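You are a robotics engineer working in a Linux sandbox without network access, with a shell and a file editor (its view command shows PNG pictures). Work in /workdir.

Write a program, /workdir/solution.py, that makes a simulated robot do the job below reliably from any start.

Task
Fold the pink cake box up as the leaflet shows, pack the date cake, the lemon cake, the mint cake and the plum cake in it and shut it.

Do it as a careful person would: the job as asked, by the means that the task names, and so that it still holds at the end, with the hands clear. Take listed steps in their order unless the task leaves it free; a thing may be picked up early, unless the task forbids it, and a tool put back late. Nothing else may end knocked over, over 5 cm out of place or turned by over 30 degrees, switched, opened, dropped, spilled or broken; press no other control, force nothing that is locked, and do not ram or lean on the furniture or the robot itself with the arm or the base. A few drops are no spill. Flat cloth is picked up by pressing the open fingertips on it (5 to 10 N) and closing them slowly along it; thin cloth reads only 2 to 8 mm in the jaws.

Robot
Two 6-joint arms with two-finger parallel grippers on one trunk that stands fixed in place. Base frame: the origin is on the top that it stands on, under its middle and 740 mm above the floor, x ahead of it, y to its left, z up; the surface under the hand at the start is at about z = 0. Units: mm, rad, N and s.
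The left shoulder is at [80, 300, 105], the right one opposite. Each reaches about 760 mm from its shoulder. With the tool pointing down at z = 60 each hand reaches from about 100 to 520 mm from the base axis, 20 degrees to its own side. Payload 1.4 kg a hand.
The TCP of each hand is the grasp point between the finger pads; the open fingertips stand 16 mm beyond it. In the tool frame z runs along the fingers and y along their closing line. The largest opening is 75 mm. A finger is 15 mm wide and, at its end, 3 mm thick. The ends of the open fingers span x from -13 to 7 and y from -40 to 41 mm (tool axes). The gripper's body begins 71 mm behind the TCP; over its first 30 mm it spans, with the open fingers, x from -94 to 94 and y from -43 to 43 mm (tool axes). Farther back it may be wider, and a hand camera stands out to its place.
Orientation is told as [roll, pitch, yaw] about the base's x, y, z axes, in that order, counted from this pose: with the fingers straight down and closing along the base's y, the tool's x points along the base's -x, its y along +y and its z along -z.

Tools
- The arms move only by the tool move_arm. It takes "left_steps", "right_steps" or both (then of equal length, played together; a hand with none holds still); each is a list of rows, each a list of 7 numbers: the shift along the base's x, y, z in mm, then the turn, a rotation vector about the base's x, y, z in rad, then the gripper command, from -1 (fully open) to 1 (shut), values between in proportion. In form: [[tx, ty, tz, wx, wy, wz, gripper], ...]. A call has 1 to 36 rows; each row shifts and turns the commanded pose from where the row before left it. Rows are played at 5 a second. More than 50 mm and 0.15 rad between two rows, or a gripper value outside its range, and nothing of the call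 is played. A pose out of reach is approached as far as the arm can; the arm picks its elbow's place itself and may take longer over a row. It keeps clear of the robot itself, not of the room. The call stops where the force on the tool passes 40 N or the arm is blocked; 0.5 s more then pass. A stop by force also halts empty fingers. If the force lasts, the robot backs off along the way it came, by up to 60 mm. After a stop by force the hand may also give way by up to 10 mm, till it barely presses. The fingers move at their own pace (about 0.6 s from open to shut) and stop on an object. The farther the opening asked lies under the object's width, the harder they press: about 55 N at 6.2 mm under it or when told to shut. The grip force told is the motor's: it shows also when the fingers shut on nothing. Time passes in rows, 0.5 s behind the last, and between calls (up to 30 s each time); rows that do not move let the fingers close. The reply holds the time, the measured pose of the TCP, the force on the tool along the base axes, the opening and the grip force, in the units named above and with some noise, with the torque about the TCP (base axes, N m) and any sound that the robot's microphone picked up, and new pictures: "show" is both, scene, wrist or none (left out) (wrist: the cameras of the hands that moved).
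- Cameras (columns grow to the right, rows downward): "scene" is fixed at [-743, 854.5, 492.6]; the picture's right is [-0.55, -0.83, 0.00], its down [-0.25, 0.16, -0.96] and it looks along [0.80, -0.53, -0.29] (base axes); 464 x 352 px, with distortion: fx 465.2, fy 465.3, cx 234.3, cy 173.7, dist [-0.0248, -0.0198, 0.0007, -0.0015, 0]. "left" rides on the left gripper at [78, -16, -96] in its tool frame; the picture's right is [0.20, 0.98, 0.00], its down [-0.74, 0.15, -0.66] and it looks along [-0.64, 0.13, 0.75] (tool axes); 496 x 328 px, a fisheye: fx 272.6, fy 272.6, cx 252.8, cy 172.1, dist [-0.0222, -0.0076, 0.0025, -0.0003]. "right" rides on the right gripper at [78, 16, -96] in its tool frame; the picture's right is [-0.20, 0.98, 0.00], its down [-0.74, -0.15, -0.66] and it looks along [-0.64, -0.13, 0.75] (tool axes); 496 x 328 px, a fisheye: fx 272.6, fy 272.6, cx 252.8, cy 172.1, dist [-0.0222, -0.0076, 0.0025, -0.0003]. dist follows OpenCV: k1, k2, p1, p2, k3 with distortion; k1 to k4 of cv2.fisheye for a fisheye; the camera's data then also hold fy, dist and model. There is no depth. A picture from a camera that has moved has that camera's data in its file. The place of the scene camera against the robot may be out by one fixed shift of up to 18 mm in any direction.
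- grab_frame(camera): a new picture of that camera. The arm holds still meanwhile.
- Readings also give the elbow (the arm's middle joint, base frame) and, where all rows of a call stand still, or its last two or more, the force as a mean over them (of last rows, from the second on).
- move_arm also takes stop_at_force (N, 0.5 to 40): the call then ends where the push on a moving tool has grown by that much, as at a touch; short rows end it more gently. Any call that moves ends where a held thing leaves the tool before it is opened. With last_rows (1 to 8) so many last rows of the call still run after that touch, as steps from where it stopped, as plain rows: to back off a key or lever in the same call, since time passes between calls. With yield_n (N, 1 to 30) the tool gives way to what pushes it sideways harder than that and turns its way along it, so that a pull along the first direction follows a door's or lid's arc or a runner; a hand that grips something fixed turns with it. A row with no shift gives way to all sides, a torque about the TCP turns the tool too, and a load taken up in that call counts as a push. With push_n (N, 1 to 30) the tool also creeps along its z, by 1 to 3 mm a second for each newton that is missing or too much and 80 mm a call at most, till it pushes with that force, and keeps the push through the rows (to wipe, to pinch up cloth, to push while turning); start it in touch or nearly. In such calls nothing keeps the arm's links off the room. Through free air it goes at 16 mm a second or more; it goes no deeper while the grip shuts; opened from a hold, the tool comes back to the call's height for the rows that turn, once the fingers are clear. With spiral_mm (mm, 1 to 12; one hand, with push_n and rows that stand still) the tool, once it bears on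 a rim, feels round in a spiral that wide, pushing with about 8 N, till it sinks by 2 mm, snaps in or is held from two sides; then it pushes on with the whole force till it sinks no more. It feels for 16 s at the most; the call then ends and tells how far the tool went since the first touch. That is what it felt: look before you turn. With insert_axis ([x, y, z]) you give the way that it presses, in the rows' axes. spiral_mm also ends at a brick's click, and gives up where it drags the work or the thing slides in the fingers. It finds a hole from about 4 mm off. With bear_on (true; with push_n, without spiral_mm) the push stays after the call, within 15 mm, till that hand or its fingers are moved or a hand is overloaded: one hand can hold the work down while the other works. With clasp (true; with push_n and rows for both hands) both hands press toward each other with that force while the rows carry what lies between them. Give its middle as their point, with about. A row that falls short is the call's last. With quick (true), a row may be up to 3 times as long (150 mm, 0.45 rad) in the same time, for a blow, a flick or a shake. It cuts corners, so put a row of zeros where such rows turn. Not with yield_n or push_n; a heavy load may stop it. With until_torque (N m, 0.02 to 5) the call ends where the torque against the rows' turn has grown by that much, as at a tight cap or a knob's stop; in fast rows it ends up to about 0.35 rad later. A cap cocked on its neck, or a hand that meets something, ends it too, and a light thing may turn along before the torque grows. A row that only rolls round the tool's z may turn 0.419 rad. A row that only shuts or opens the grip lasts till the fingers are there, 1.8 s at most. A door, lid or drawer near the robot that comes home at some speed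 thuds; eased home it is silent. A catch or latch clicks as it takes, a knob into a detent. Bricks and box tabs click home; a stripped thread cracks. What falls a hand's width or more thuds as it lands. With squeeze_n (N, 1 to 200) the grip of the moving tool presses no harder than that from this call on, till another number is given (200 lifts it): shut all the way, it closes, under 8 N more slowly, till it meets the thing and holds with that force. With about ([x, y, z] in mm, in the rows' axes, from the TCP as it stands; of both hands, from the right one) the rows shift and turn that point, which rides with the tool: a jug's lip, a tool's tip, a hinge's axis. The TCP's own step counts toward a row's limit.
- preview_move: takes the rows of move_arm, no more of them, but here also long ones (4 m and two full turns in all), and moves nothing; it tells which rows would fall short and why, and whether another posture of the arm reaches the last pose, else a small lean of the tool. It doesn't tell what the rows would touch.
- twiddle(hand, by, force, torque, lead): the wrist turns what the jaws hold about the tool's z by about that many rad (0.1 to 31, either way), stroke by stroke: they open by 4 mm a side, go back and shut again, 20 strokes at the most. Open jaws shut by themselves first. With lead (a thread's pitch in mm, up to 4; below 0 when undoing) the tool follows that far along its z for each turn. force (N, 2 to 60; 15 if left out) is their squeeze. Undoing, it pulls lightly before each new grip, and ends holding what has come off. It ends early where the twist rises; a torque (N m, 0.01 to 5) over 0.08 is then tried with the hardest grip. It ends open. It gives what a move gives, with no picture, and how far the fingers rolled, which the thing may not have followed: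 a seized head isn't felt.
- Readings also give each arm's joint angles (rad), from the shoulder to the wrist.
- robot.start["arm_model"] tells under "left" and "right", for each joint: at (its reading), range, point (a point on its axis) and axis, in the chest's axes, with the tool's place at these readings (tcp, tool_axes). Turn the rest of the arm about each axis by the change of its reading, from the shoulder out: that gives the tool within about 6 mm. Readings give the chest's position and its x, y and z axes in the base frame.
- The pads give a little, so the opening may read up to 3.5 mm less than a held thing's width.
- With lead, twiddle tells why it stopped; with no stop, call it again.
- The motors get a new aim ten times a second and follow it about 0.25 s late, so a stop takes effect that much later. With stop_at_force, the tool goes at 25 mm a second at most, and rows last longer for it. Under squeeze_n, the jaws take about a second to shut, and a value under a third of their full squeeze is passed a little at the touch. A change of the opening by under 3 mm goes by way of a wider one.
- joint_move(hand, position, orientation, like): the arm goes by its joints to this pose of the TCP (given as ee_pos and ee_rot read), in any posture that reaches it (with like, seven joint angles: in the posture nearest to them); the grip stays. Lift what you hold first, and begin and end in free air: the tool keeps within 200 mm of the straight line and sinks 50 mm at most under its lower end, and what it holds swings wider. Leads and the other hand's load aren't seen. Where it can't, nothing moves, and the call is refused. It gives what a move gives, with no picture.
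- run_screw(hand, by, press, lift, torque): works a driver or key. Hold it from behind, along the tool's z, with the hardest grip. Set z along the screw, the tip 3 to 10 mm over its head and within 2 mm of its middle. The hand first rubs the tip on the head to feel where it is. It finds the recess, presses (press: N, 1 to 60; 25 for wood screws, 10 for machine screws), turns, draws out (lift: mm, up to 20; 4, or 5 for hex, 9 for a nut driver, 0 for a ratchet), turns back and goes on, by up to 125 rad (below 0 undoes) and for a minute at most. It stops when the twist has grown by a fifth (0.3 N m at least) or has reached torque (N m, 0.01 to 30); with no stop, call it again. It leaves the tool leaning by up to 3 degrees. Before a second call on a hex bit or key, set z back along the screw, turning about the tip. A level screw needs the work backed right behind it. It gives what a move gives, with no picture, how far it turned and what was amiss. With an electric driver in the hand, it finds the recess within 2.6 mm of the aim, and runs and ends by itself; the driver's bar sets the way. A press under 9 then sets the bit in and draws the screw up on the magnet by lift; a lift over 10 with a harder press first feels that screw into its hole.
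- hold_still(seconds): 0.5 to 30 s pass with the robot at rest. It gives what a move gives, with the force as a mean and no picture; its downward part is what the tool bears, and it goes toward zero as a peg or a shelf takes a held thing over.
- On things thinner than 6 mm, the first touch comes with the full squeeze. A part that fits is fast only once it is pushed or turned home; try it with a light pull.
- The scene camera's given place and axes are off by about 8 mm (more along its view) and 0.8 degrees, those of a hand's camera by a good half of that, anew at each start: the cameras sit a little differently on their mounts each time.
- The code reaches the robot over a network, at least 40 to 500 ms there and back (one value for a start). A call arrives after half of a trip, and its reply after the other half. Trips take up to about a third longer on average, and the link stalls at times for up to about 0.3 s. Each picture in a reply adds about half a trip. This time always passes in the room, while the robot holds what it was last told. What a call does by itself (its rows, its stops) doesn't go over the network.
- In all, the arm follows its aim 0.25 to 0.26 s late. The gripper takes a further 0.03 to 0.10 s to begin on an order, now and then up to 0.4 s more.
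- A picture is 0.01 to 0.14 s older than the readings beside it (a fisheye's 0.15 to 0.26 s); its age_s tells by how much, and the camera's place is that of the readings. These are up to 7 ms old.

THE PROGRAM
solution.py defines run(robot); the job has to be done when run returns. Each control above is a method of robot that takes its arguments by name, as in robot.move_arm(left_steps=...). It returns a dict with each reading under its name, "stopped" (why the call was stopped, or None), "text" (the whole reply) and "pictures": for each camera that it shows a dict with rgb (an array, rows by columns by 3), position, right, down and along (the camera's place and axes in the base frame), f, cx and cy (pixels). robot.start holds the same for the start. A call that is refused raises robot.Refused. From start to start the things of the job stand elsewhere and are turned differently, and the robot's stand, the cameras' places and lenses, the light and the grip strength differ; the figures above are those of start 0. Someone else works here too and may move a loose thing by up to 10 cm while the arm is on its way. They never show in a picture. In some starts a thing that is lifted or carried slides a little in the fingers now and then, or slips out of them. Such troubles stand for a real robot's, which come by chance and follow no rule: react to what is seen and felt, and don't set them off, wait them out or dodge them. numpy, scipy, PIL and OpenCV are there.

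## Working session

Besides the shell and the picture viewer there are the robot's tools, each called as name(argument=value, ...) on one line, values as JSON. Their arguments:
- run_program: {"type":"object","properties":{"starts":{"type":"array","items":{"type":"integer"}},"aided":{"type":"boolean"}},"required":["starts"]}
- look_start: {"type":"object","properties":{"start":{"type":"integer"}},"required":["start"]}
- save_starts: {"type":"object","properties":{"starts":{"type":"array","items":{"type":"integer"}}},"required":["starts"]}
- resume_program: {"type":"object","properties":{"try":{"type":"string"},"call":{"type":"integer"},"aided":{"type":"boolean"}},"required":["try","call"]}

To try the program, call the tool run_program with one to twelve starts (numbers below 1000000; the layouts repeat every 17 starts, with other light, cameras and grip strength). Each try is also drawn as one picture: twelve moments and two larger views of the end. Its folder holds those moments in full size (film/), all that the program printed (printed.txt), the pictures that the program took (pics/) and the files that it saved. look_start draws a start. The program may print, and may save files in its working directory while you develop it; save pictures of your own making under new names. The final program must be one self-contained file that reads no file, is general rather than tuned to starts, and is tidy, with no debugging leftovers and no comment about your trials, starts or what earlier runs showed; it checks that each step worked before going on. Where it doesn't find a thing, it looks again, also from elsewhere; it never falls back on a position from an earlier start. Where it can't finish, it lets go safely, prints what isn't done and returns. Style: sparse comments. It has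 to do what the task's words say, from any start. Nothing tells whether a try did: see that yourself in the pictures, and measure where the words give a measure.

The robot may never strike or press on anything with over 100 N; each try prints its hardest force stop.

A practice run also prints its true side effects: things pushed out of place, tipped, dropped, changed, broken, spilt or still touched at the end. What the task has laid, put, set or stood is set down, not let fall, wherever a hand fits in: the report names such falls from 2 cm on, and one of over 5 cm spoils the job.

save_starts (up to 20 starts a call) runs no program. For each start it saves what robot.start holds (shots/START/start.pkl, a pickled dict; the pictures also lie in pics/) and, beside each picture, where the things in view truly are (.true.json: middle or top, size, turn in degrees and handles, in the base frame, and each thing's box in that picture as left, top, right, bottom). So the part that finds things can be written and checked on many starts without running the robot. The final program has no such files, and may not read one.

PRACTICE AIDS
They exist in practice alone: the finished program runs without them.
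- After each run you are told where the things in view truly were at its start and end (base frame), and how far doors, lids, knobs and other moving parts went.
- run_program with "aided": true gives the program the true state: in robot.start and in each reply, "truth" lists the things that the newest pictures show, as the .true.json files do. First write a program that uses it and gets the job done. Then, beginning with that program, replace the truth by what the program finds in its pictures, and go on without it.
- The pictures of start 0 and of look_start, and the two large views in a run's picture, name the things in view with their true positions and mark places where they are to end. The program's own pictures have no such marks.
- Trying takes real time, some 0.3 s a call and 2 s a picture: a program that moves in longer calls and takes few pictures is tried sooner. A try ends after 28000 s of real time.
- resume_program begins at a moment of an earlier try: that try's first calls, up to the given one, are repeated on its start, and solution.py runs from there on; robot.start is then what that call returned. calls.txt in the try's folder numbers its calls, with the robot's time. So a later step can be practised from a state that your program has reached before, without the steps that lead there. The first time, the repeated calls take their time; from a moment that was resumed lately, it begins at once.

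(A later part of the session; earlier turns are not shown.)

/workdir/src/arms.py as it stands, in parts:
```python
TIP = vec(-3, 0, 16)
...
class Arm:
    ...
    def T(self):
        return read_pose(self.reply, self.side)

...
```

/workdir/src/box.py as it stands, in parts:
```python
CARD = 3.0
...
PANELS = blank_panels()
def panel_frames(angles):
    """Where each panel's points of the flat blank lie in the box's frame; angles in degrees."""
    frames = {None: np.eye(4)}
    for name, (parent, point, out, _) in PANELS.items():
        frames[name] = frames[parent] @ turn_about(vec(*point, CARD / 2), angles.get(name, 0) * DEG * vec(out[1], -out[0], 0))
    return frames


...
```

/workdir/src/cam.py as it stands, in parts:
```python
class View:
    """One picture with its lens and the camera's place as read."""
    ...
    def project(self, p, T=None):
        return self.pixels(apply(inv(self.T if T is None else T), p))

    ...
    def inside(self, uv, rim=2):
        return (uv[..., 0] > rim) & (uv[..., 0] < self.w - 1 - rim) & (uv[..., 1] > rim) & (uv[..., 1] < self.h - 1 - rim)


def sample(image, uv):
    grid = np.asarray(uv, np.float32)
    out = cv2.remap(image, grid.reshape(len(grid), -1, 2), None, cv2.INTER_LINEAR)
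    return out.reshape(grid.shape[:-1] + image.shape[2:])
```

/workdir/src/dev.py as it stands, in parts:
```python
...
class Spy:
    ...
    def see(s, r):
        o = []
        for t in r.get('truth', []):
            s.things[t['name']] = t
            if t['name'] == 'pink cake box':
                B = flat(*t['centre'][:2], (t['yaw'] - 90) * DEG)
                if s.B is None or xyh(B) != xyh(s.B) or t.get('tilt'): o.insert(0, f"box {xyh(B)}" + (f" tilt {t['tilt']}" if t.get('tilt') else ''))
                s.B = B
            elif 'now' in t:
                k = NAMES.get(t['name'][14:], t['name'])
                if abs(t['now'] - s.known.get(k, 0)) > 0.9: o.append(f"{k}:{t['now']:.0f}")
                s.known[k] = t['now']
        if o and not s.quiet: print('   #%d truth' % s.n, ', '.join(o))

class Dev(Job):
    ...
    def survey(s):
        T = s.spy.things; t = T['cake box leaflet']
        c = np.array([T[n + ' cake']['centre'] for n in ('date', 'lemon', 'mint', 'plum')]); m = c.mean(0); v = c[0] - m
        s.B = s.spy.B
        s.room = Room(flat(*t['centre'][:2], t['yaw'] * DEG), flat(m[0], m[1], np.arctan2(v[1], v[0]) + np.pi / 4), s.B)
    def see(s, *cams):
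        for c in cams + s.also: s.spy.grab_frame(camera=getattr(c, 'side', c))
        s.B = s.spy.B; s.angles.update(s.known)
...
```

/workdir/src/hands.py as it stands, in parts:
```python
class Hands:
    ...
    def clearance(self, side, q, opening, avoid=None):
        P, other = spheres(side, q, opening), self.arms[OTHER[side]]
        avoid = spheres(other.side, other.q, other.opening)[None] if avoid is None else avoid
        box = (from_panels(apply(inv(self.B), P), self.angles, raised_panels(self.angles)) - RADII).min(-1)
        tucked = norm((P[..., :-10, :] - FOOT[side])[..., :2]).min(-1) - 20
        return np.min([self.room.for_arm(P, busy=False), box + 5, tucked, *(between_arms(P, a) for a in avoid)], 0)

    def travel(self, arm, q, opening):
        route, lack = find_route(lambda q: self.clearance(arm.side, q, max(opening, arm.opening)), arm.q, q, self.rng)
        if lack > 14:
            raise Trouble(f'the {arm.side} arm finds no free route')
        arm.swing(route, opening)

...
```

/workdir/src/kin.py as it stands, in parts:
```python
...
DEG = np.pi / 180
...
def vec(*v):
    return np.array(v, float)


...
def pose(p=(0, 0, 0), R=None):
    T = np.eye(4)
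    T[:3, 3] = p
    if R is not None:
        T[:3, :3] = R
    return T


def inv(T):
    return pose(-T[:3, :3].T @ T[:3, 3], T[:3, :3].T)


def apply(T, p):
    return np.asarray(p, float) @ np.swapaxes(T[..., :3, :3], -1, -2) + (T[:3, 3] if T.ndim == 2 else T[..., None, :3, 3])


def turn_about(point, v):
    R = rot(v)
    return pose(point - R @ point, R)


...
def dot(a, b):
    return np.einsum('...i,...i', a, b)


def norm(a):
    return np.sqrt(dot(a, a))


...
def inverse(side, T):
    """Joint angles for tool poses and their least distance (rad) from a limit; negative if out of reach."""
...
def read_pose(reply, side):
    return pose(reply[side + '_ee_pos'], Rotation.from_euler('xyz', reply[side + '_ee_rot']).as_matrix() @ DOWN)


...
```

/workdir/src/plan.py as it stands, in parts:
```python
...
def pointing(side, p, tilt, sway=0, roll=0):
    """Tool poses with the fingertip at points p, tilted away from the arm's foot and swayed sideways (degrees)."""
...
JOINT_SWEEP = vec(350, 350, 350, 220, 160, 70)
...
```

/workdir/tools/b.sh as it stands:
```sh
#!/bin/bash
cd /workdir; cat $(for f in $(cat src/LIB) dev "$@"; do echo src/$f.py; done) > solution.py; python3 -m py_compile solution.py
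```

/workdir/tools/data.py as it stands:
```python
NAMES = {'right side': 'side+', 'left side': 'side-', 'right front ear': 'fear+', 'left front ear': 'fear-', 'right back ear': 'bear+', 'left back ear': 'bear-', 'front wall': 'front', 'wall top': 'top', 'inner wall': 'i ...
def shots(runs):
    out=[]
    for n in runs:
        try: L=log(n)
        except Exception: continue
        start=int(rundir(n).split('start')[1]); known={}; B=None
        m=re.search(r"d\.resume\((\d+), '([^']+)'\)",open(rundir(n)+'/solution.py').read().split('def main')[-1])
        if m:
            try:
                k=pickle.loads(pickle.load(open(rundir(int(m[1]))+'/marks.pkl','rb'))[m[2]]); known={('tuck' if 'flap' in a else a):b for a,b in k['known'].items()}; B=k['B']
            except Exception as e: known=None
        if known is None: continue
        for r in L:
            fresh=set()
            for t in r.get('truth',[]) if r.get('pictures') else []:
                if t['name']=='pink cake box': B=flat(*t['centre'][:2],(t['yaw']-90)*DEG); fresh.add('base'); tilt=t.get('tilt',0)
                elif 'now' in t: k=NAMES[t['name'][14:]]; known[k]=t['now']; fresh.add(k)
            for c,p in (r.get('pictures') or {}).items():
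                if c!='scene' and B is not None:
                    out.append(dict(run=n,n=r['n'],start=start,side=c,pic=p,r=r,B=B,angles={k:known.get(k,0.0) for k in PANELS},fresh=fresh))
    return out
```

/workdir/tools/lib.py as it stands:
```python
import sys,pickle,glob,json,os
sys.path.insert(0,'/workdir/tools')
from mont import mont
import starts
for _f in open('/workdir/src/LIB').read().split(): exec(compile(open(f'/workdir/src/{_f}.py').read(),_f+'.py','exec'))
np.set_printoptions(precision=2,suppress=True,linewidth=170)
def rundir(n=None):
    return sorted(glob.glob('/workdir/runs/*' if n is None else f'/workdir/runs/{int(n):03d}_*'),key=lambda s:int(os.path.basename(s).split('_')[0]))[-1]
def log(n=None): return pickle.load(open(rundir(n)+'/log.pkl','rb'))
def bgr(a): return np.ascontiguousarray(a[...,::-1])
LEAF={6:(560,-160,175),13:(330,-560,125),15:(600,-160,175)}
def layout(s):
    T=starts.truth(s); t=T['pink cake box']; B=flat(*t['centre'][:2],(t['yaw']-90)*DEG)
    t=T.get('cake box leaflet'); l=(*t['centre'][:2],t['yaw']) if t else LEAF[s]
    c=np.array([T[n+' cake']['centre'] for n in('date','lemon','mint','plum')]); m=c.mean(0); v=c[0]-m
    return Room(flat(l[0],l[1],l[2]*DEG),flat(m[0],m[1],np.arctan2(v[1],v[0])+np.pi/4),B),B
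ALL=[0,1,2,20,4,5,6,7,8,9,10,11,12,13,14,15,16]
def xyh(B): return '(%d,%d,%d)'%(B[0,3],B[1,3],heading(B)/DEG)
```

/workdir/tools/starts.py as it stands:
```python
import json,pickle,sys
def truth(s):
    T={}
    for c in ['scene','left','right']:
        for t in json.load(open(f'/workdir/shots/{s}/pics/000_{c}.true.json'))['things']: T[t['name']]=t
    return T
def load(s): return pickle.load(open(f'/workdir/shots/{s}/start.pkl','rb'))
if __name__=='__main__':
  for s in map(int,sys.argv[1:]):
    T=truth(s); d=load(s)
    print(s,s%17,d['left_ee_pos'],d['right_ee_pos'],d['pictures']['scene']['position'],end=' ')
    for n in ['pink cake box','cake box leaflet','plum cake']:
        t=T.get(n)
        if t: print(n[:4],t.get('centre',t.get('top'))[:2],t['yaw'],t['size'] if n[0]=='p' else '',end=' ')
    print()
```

View /workdir/view/a.png

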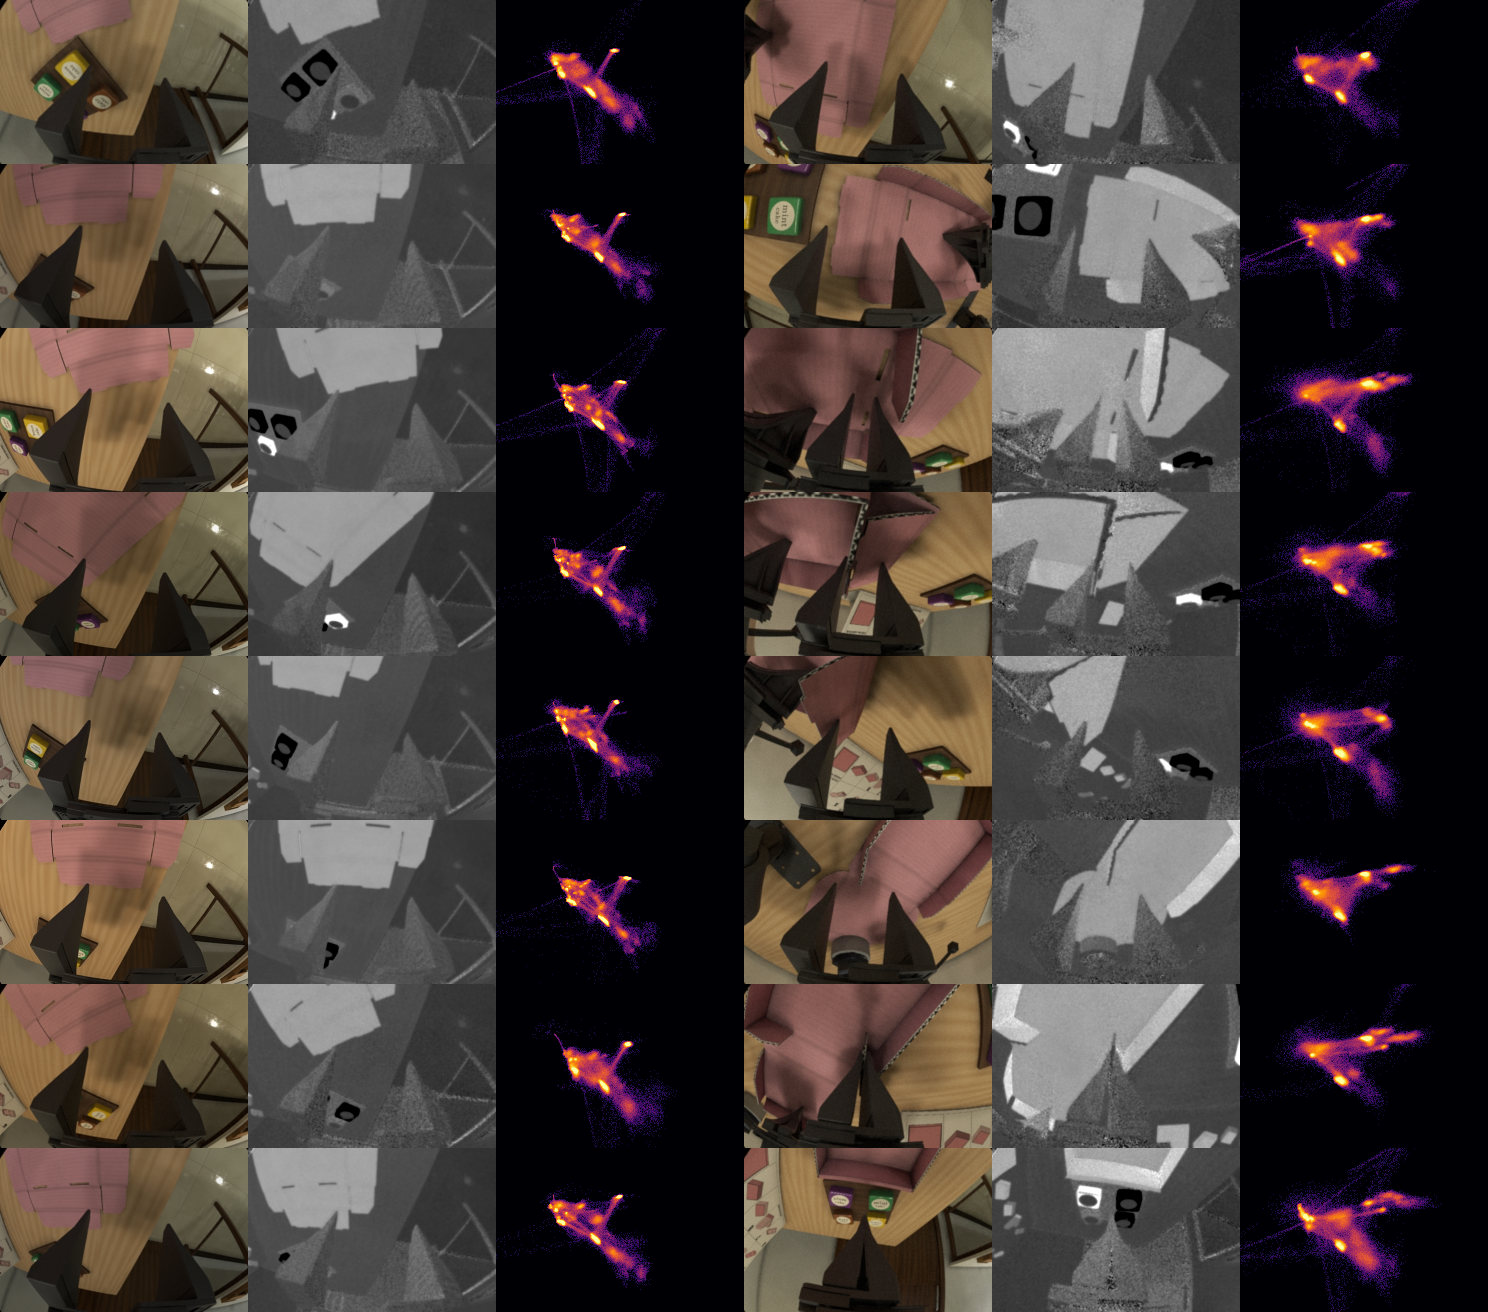

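```bash
cd /workdir && cat > src/see.py <<'E'


NAMES = list(PANELS)
CARRIES = np.eye(len(NAMES), dtype=bool)
for _k, _name in enumerate(NAMES[1:], 1):
    CARRIES[:, _k] |= CARRIES[:, NAMES.index(PANELS[_name][0])]
BORDERS = np.array([np.resize(ConvexHull(outline).equations, (8, 3)) for *_, outline in PANELS.values()])
HINGE_POINTS = np.array([(*point, CARD / 2, 1) for _, point, _, _ in PANELS.values()])
HINGE_AXES = np.array([(out[1], -out[0], 0, 0) for _, _, out, _ in PANELS.values()], float)


def outline_samples(step=7):
    """Points along the panels' outlines: panel, place, outward direction and the panel that joins there (-1 at a cut edge)."""
    rows = []
    for k, (*_, outline) in enumerate(PANELS.values()):
        hull = ConvexHull(outline)
        for (a, b), normal in zip(hull.points[hull.simplices], hull.equations[:, :2]):
            n = int(norm(b - a) / step) + 1
            for p in a + (np.arange(n)[:, None] + 0.5) / n * (b - a):
                gaps = (BORDERS @ vec(*p + 0.5 * normal, 1)).max(-1)
                rows.append((k, (*p, 0), (*normal, 0), gaps.argmin() if gaps.min() < 0 else -1))
    return [np.array(column) for column in zip(*rows)]


OWNER, SPOT, OUTWARD, JOINED = outline_samples()


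def crossings(frames, eye, points, margin):
    """For each panel, how far (mm) behind each point the line of sight passes through it; nan if it does not."""
    R, origin = frames[:, :3, :3], frames[:, None, :3, 3]
    c, d = (eye - origin) @ R, (points - eye) @ R
    t = (CARD / 2 - c[..., 2]) / (d[..., 2] + 1e-9)
    slant = np.minimum(np.abs((d[..., :2] / (d[..., 2:] + 1e-9)) @ BORDERS[..., :2].transpose(0, 2, 1)), 12)
    gap = (c + t[..., None] * d)[..., :2] @ BORDERS[..., :2].transpose(0, 2, 1) + BORDERS[:, None, :, 2] - margin * slant
    return np.where((gap.max(-1) < margin) & (t > 0), (t - 1) * norm(points - eye), np.nan)


class Edges:
    """The outline points that a camera at pose C in the box's frame can see."""

    def __init__(self, sight, C, angles, chosen=slice(None)):
        self.frames = np.array(list(panel_frames(angles).values())[1:])
        owner, joined, eye = OWNER[chosen], JOINED[chosen], C[:3, 3]
        F = self.frames[owner]
        inner = dot(eye - F[:, :3, 3], F[:, :3, 2]) > CARD / 2
        out = dot(F[:, :3, :3], OUTWARD[chosen, None])
        p = dot(F[:, :3, :3], SPOT[chosen, None]) + F[:, :3, 3] + inner[:, None] * (CARD * F[:, :3, 2] - (joined >= 0)[:, None] * CARD / 2 * out)
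        along = np.cross(F[:, :3, 2], out)
        uv, ahead, beyond, under = sight.view.project(np.array([p, p + along, p + out, p + (1 - 2 * inner)[:, None] * CARD * F[:, :3, 2]]), C)
        normal = (ahead - uv)[:, ::-1] * (1, -1)
        normal *= (np.sign(dot(normal, beyond - uv)) / (norm(normal) + 1e-9))[:, None]
        fold = dot(F[:, :3, 2], self.frames[joined, :3, 2]) < 0.8
        keep = np.flatnonzero(sight.view.inside(uv, 4) & (dot(normal, beyond - uv) > 0.12) & ((joined < 0) | fold))
        own = np.arange(len(NAMES))[:, None] == owner
        keep = keep[~((crossings(self.frames, eye, (p - 2.5 * out)[keep], 1.2) < -0.5) & ~own[:, keep]).any(0)]
        backed = ((crossings(self.frames, eye, (p + 3.5 * out)[keep], 0) > -9) & ~own[:, keep]).any(0)
        self.sure = ~backed | ((joined < 0) & (dot(normal, under - uv) > 1.8))[keep]
        self.owner, self.p, self.uv, self.normal = owner[keep], p[keep], uv[keep], normal[keep]
        self.weight = np.minimum(norm(ahead - uv)[keep], 1)


BINS = 16


class Sight:
    """A picture made ready for finding the box: its pinkness, what the robot hides, and the distance to edges of each direction."""

    def __init__(self, pic):
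        self.view = View(pic)
        rgb = cv2.GaussianBlur(self.view.rgb.astype(np.float32), (0, 0), 1.0)
        self.pink = np.log(rgb + 6) @ np.float32([1, -1.6, 0.6])
        grey = (rgb.max(-1) - rgb.min(-1) < 17) & (rgb.max(-1) < 80)
        grey = cv2.morphologyEx(grey.astype(np.uint8), cv2.MORPH_OPEN, disc(3))
        self.free = 1 - cv2.dilate(grey, disc(3)).astype(np.float32)
        smooth = cv2.GaussianBlur(self.pink, (0, 0), 0.8)
        gx, gy = (cv2.Sobel(smooth, cv2.CV_32F, *d) / (1 + 12 / (rgb[..., 1] + 6)) for d in ((1, 0), (0, 1)))
        edge = (cv2.Canny((1000 * gx).astype(np.int16), (1000 * gy).astype(np.int16), 130, 200, L2gradient=True) > 0) & (self.free > 0)
        turn = np.arctan2(-gy, -gx)
        self.gaps = np.array([cv2.distanceTransform((~(edge & (np.cos(turn - 2 * np.pi * k / BINS) > 0.92))).astype(np.uint8), cv2.DIST_L2, 3)
                              for k in range(BINS)])

    def support(self, edges, reach, uv=None):
        """What each outline point speaks for (up to 1) or against the box being there."""
        uv = edges.uv if uv is None else uv
        u, v = np.moveaxis(np.clip(np.round(uv), 0, (self.view.w - 1, self.view.h - 1)).astype(int), -1, 0)
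        k = np.round(np.arctan2(edges.normal[:, 1], edges.normal[:, 0]) * BINS / (2 * np.pi)).astype(int)
        gap = np.minimum(self.gaps[k % BINS, v, u], self.gaps[(k + ~edges.sure * BINS // 2) % BINS, v, u])
        near = np.exp(-0.5 * (gap / reach) ** 2)
        return np.where(edges.sure, 1.5 * near - 0.5, 0.6 * near - 0.1) * self.free[v, u] * self.view.inside(uv, 4) * edges.weight

    def offsets(self, edges, reach):
        """How far along its normal each outline point finds its edge, and how much that counts."""
        steps = np.arange(-reach - 2, reach + 3.0)
        line = edges.uv[:, None] + steps[:, None] * edges.normal[:, None]
        side = edges.normal[:, None, ::-1] * (1.5, -1.5)
        level = sum(sample(self.pink, line + s * side) for s in (-1, 0, 1)) / 3
        drop = level[:, :-2] - level[:, 2:]
        drop = np.where(edges.sure[:, None], drop, np.abs(drop))
        peak = (drop[:, 1:-1] >= np.maximum(drop[:, :-2], drop[:, 2:])) * sample(self.free, line[:, 2:-2])
        worth = peak * np.minimum(drop[:, 1:-1] - 0.04, 0.1) / (1 + (steps[2:-2] / reach) ** 2)
        i, k = np.arange(len(line)), worth.argmax(1)
        a, b, c = drop[i, k], drop[i, k + 1], drop[i, k + 2]
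        return steps[k + 2] + 0.5 * (c - a) / np.maximum(2 * b - a - c, 1e-3), np.maximum(worth[i, k], 0) * np.where(edges.sure, 10, 4) * edges.weight


def disc(radius):
    return cv2.getStructuringElement(cv2.MORPH_ELLIPSE, (2 * radius + 1,) * 2)


def refine(sight, C0, pivot, angles0, x, spread, reaches):
    """Gauss-Newton on the camera's shift and turn about the pivot and on the creases' angles, which make up x."""
    for reach in reaches:
        C, angles = moved(C0, pivot, angles0, x)
        edges = Edges(sight, C, angles)
        if len(edges.p) < 4:
            return x, spread
        miss, weight = sight.offsets(edges, reach)
        slope = dot(sight.view.project(edges.p + 0.1 * np.eye(3)[:, None], C) - edges.uv, edges.normal).T / 0.1
        hinges, axes = dot(edges.frames, HINGE_POINTS[:, None])[:, :3], dot(edges.frames, HINGE_AXES[:, None])[:, :3]
        swing = dot(np.cross(axes, edges.p[:, None] - hinges), slope[:, None]) * CARRIES.T[edges.owner] * DEG
        J = np.hstack([-slope, -np.cross(edges.p - pivot - x[:3], slope) * DEG, swing[:, 1:]])
        step = np.zeros(len(x))
        for scale in reach, reach / 2, reach / 4, reach / 4:
            w = weight / (1 + ((miss - J @ step) / max(scale, 1)) ** 2) ** 2
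            H = J.T @ (J * w[:, None]) / 2 + np.diag(spread ** -2.0)
            step = np.linalg.solve(H, J.T @ (w * miss) / 2 - x / spread ** 2)
        x = x + step
    return x, np.sqrt(np.diag(np.linalg.inv(H)))


def moved(C, pivot, angles, x):
    return pose(x[:3]) @ turn_about(pivot, x[3:6] * DEG) @ C, dict(zip(NAMES, np.r_[0, x[6:]] + [angles[name] for name in NAMES]))
E
sed -i 's/^NAMES = {/PARTS = {/; s/NAMES.get/PARTS.get/' src/dev.py; sed -i 's/^NAMES = {/PARTS = {/; s/NAMES\[/PARTS[/' tools/data.py
echo "kin cam box see arms room plan ways hands job" > src/LIB
cat >> tools/data.py <<'E'
def overlay(sight,C,angles,text='',k=1):
    im=bgr(sight.view.rgb).astype(float)*1.3; im[sight.free<.5]+=(35,10,0); im=np.clip(im,0,255).astype(np.uint8)
    if k!=1: im=cv2.resize(im,None,fx=k,fy=k,interpolation=cv2.INTER_CUBIC)
    e=Edges(sight,C,angles); sup=sight.support(e,1.5)
    for uv,s,g in zip(e.uv,e.sure,sup):
        col=((0,255,0) if g>0 else (0,0,255) if g<0 else (128,128,128)) if s else ((255,255,0) if g>0 else (255,0,0))
        cv2.circle(im,tuple(int(x) for x in np.round(((uv+.5)*k-.5)*8)),9,col,-1,cv2.LINE_AA,3)
    for i,t in enumerate(text.split('\n')): cv2.putText(im,t,(3,im.shape[0]-8-14*i),0,0.42,(0,255,255),1)
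    return im
def sheet(ims,cols,out='/workdir/view/a.png',k=1):
    ims=list(ims)+[0*ims[0]]*(-len(ims)%cols)
    a=np.vstack([np.hstack(ims[i:i+cols]) for i in range(0,len(ims),cols)])
    cv2.imwrite(out,a if k==1 else cv2.resize(a,None,fx=k,fy=k,interpolation=cv2.INTER_AREA))
E
cat > /tmp/a.py <<'E'
exec(open('/workdir/tools/lib.py').read()); exec(open('/workdir/tools/data.py').read())
import time
S=shots(range(30,66)); ims=[]
for i in np.linspace(3,len(S)-1,12).astype(int):
    s=S[i]; t=time.time(); sight=Sight(s['pic']); t1=time.time()
    C=inv(s['B'])@sight.view.T; tip=apply(inv(s['B'])@read_pose(s['r'],s['side']),TIP)
    x,sd=refine(sight,C,tip,s['angles'],np.zeros(20),np.r_[6,6,6,3,3,3,[0.5]*14],(30,20,12,8,5,3,3))
    print(s['run'],s['n'],s['side'],x[:6],sd[:6],round(t1-t,2),round(time.time()-t1,2))
    ims.append(overlay(sight,*moved(C,tip,s['angles'],x),f"{s['run']} {s['n']}"))
sheet(ims,3)
E
python3 /tmp/a.py
```

```text
Traceback (most recent call last):
  File "/tmp/a.py", line 6, in <module>
    C=inv(s['B'])@sight.view.T; tip=apply(inv(s['B'])@read_pose(s['r'],s['side']),TIP)
                                                      ~~~~~~~~~^^^^^^^^^^^^^^^^^^
  File "kin.py", line 153, in read_pose
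KeyError: 'left_ee_pos'
```

View /workdir/view/a.png

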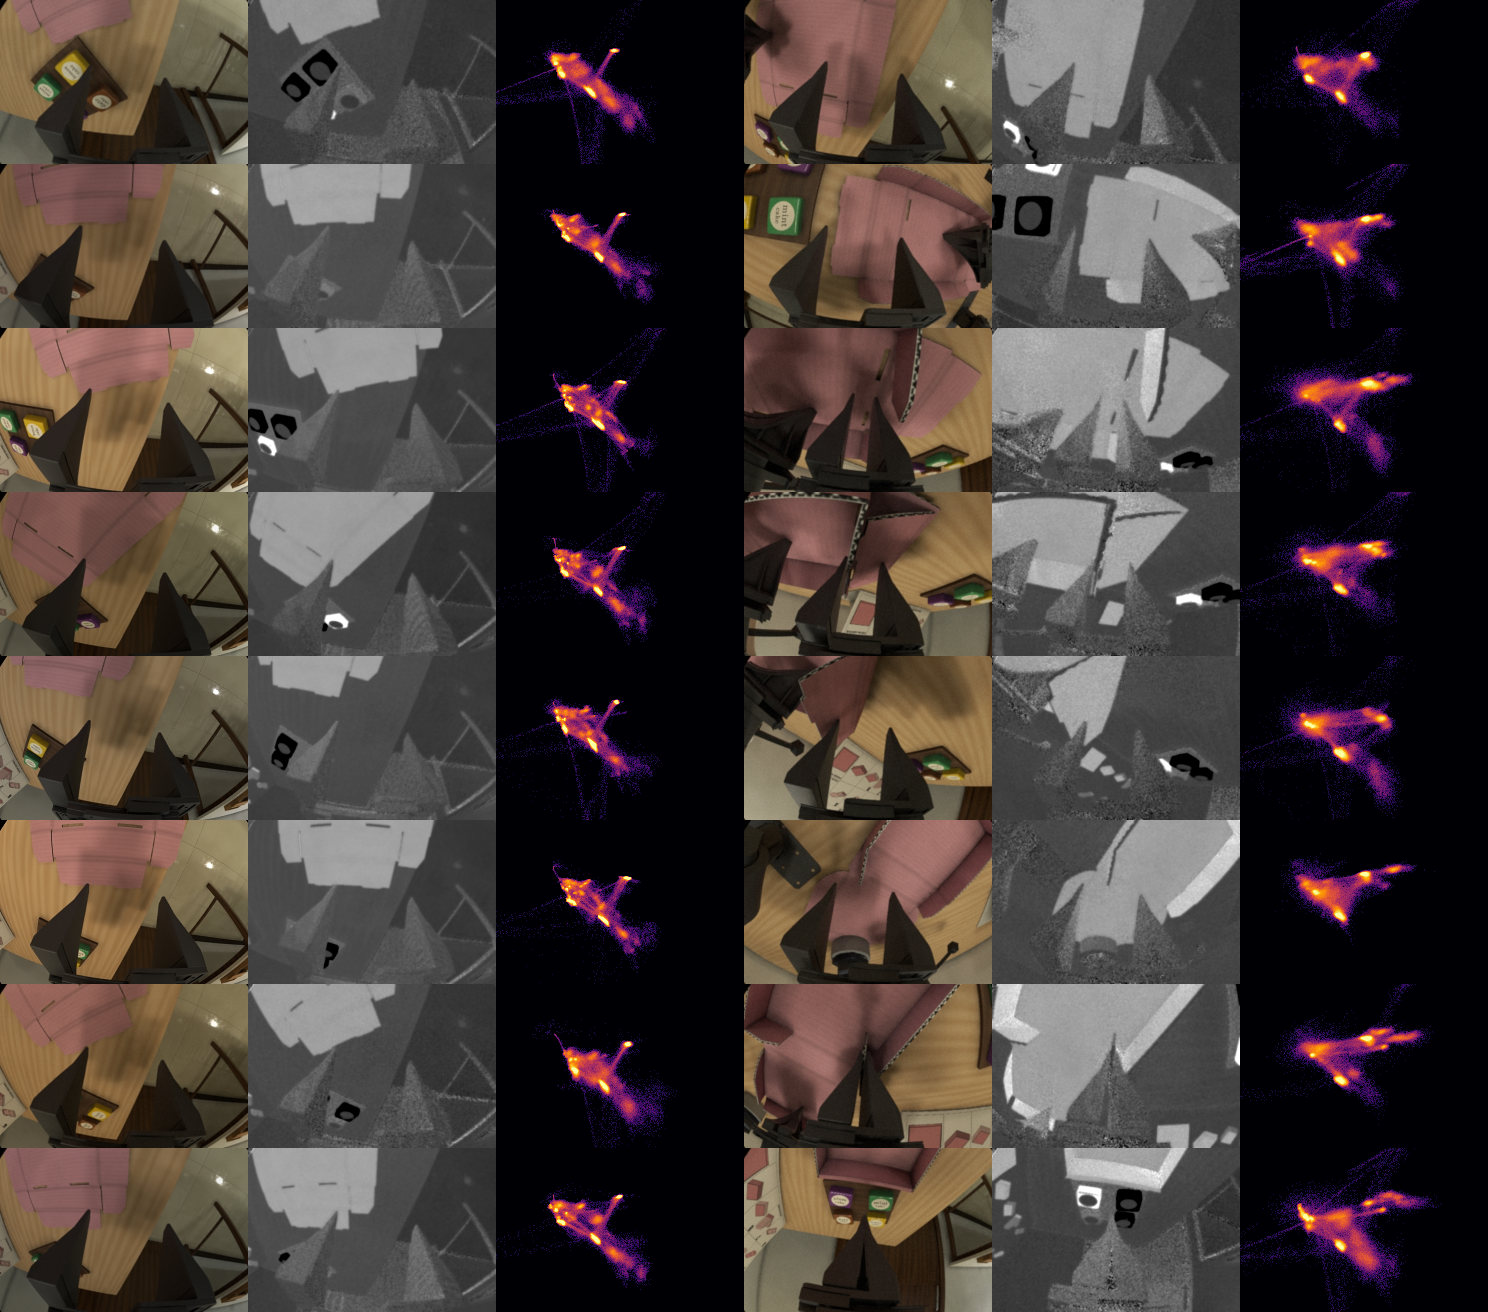

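```bash
cd /workdir && python3 - <<'E'
s=open('tools/data.py').read()
s=s.replace("        for r in L:\n            fresh=set()","        last=None\n        for r in L:\n            fresh=set()\n            if 'left_ee_pos' in r: last=r")
s=s.replace("if c!='scene' and B is not None:","if c!='scene' and B is not None and last:").replace("r=r,B=B","r=last,B=B")
open('tools/data.py','w').write(s)
E
python3 /tmp/a.py
```

```text
34 10 left [-1.42  5.54  2.06  1.29 -0.07 -0.78] [2.43 0.7  3.45 0.47 1.22 0.25] 0.05 0.02
39 32 right [ 1.5  -5.61 -0.59 -2.6  -0.   -2.52] [1.83 0.89 1.58 0.52 0.5  0.26] 0.05 0.01
42 52 right [  5.69 -11.28   0.88  -3.59   0.52  -1.73] [2.23 0.27 1.1  0.61 0.79 0.27] 0.04 0.01
44 165 left [ 7.23  0.94 -0.86  0.47 -1.06 -0.05] [0.38 0.38 1.06 0.63 0.53 0.26] 0.04 0.02
46 69 left [-0.58  6.96  1.18  1.52 -0.57 -0.61] [2.12 0.68 1.7  0.56 0.37 0.24] 0.04 0.02
47 150 right [ 2.2   5.51 -8.15 -0.77 -0.95 -3.45] [0.54 1.45 1.33 0.63 1.2  0.35] 0.04 0.01
50 118 right [ 4.69 -6.26  2.33 -3.67  1.93 -2.34] [2.09 0.7  2.23 0.46 0.83 0.54] 0.04 0.01
53 165 left [2.5  3.55 0.44 1.25 1.22 1.2 ] [0.49 2.55 1.88 0.8  0.62 0.35] 0.04 0.02
58 212 left [ 7.14  4.8   2.02  0.33 -1.32  0.3 ] [0.59 0.88 1.09 0.48 0.25 0.25] 0.04 0.02
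61 337 right [-0.18 -3.78 -2.97 -2.87 -0.08 -4.12] [1.58 2.25 2.08 0.42 0.43 0.53] 0.04 0.02
65 258 right [11.34 -2.2  -3.78 -3.97 -1.92 -1.77] [0.83 0.76 1.66 0.53 0.5  0.17] 0.04 0.02
65 400 left [-5.13  4.21  2.33  1.87  0.29 -0.65] [3.24 1.95 0.85 0.79 1.21 0.66] 0.04 0.02
```

View /workdir/view/a.png

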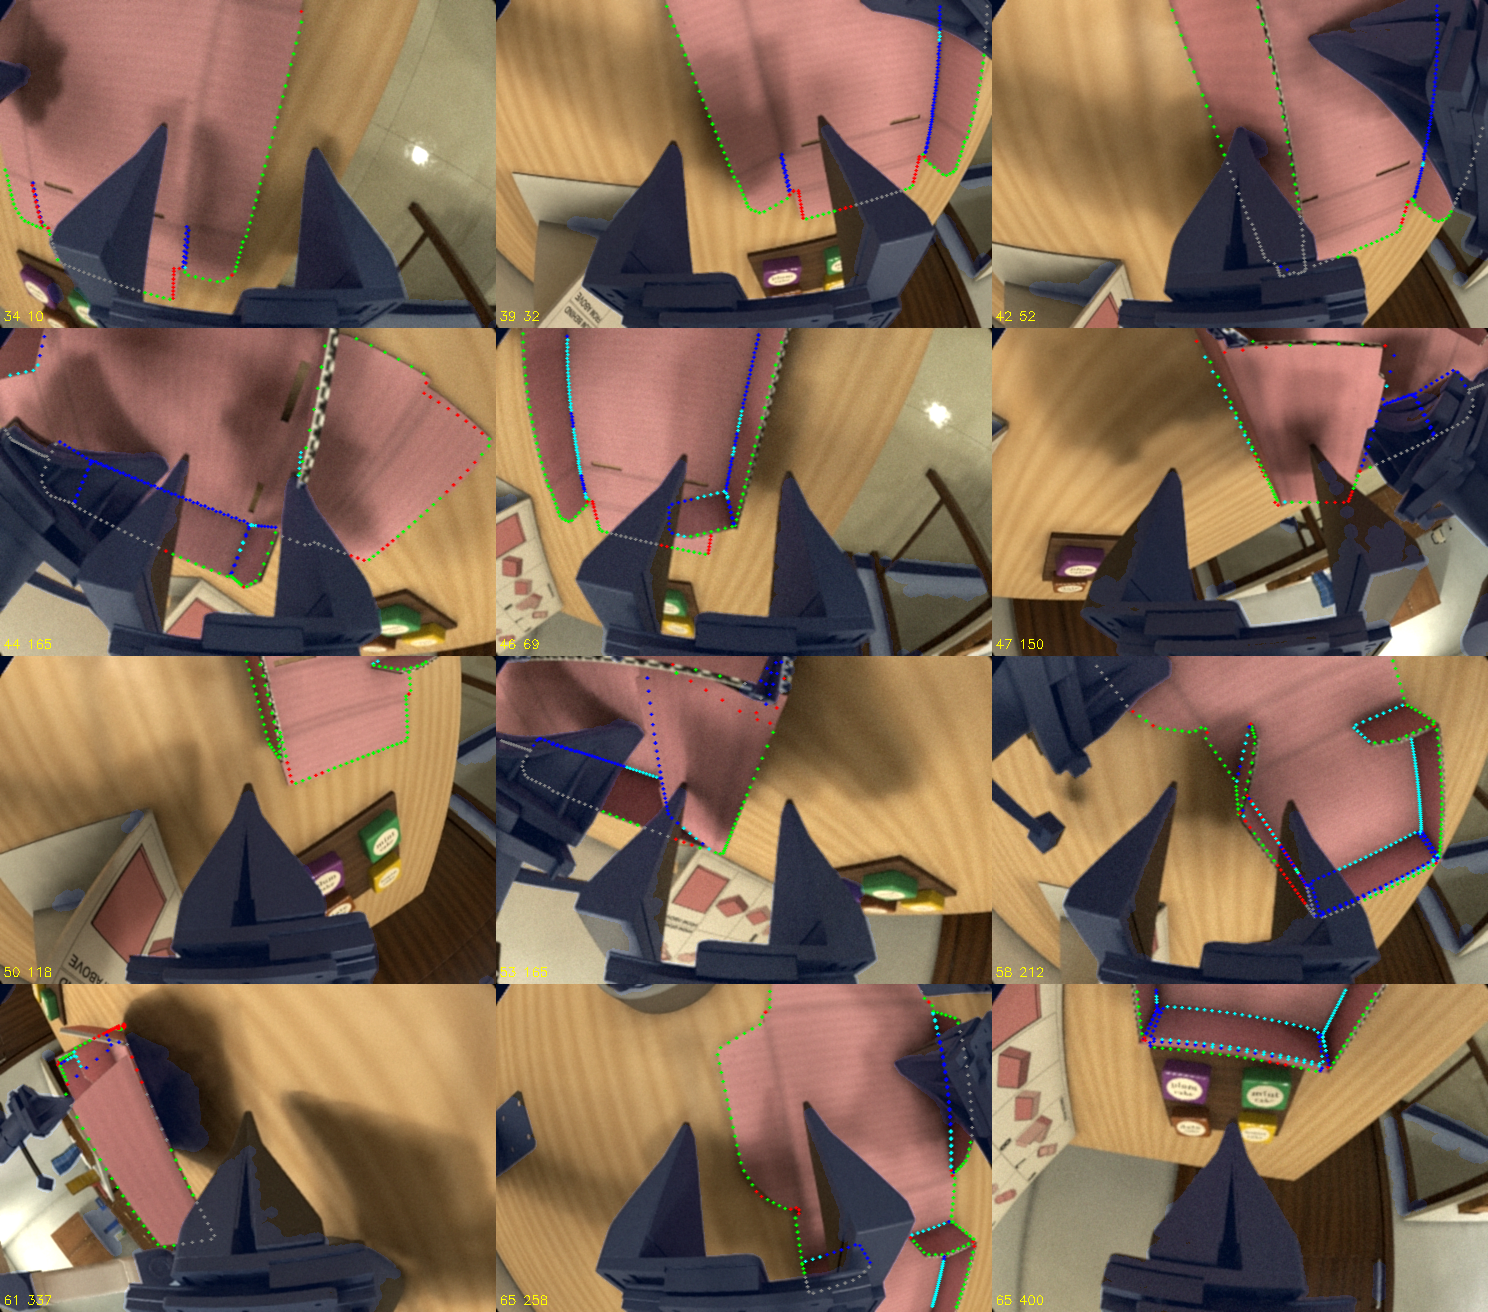

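```bash
cd /workdir && python3 tools/starts.py 1 5 6 9 12 16 | cut -c1-260; cat > src/t1.py <<'E'

def main(d):
    d.survey(); rng = np.random.default_rng(1)
    for arm in d.L, d.R:
        n = 4000
        p = apply(d.B, rng.uniform((-330, -200, 45), (200, 200, 200), (n, 3)))
        T = np.concatenate([pointing(arm.side, p[i:i + 20], rng.uniform(-20, 45), rng.uniform(-30, 30), rng.uniform(-110, 110)) for i in range(0, n, 20)])
        q, reach = inverse(arm.side, T); T, q = T[reach > 0.1], q[reach > 0.1]
        M = inv(arm.T) @ View(d.robot.grab_frame(camera=arm.side)['pictures'][arm.side]).T
        v = View(d.robot.start['pictures'][arm.side]); rim = apply(d.B, SPOT[JOINED < 0])
        share = np.array([(lambda uv: (v.inside(uv) & (uv[:, 1] < 200)).mean())(v.project(rim, t @ M)) for t in T])
        ok = np.flatnonzero((share > 0.4) & (d.clearance(arm.side, q, 75) > 35))[:22]
        print(arm.side, len(ok))
        rest = list(q[ok])
        for i in range(len(ok)):
            k = np.argmin([norm((a - arm.q) * JOINT_SWEEP) for a in rest])
            d.travel(arm, rest.pop(k), [75, 0, 0, 40][i % 4]); d.see(arm)
        if arm is d.L:
            d.travel(arm, inverse('left', pointing('left', vec(130, 480, 120)[None], 0))[0][0], 0)
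E
tools/b.sh t1
```

```text
1 1 [396.6, 295.3, 121.2] [397.8, -295.4, 124.5] [-616.8 1422.3  429.6] pink [316.0, 192.0] 103.0 [163.0, 173.0, 3.0] cake [601.0, -169.0] 166.0  plum [585.0, 97.0] 92.0 [52.0, 52.0, 22.0] 
5 5 [393.3, 295.4, 121.1] [398.6, -295.8, 124.0] [894.7 371.6 929. ] pink [365.0, 193.0] 60.0 [163.0, 173.0, 3.0] cake [539.0, -149.0] 177.0  plum [669.0, 246.0] -57.0 [52.0, 52.0, 22.0] 
6 6 [396.9, 295.1, 125.5] [396.5, -295.5, 124.0] [861.4 413.5 908. ] pink [332.0, 180.0] 75.0 [163.0, 173.0, 3.0] plum [664.0, 141.0] 152.0 [52.0, 52.0, 22.0] 
9 9 [392.9, 295.9, 121.5] [397.8, -295.9, 124.3] [1050.4  439.3  613.2] pink [318.0, 141.0] 95.0 [163.0, 173.0, 3.0] cake [535.0, -162.0] 174.0  plum [558.0, 69.0] 75.0 [52.0, 52.0, 22.0] 
12 12 [397.0, 295.1, 120.7] [396.4, -295.4, 124.2] [1043.9  572.1  695.3] pink [307.0, 170.0] 53.0 [163.0, 173.0, 3.0] cake [559.0, -163.0] 174.0  plum [680.0, 285.0] -115.0 [52.0, 52.0, 22.0] 
16 16 [396.9, 295.6, 127.5] [396.4, -296.0, 124.3] [854.1 415.6 927.4] pink [359.0, 147.0] 102.0 [163.0, 173.0, 3.0] cake [597.0, -164.0] 173.0  plum [790.0, 115.0] -150.0 [52.0, 52.0, 22.0] 
```

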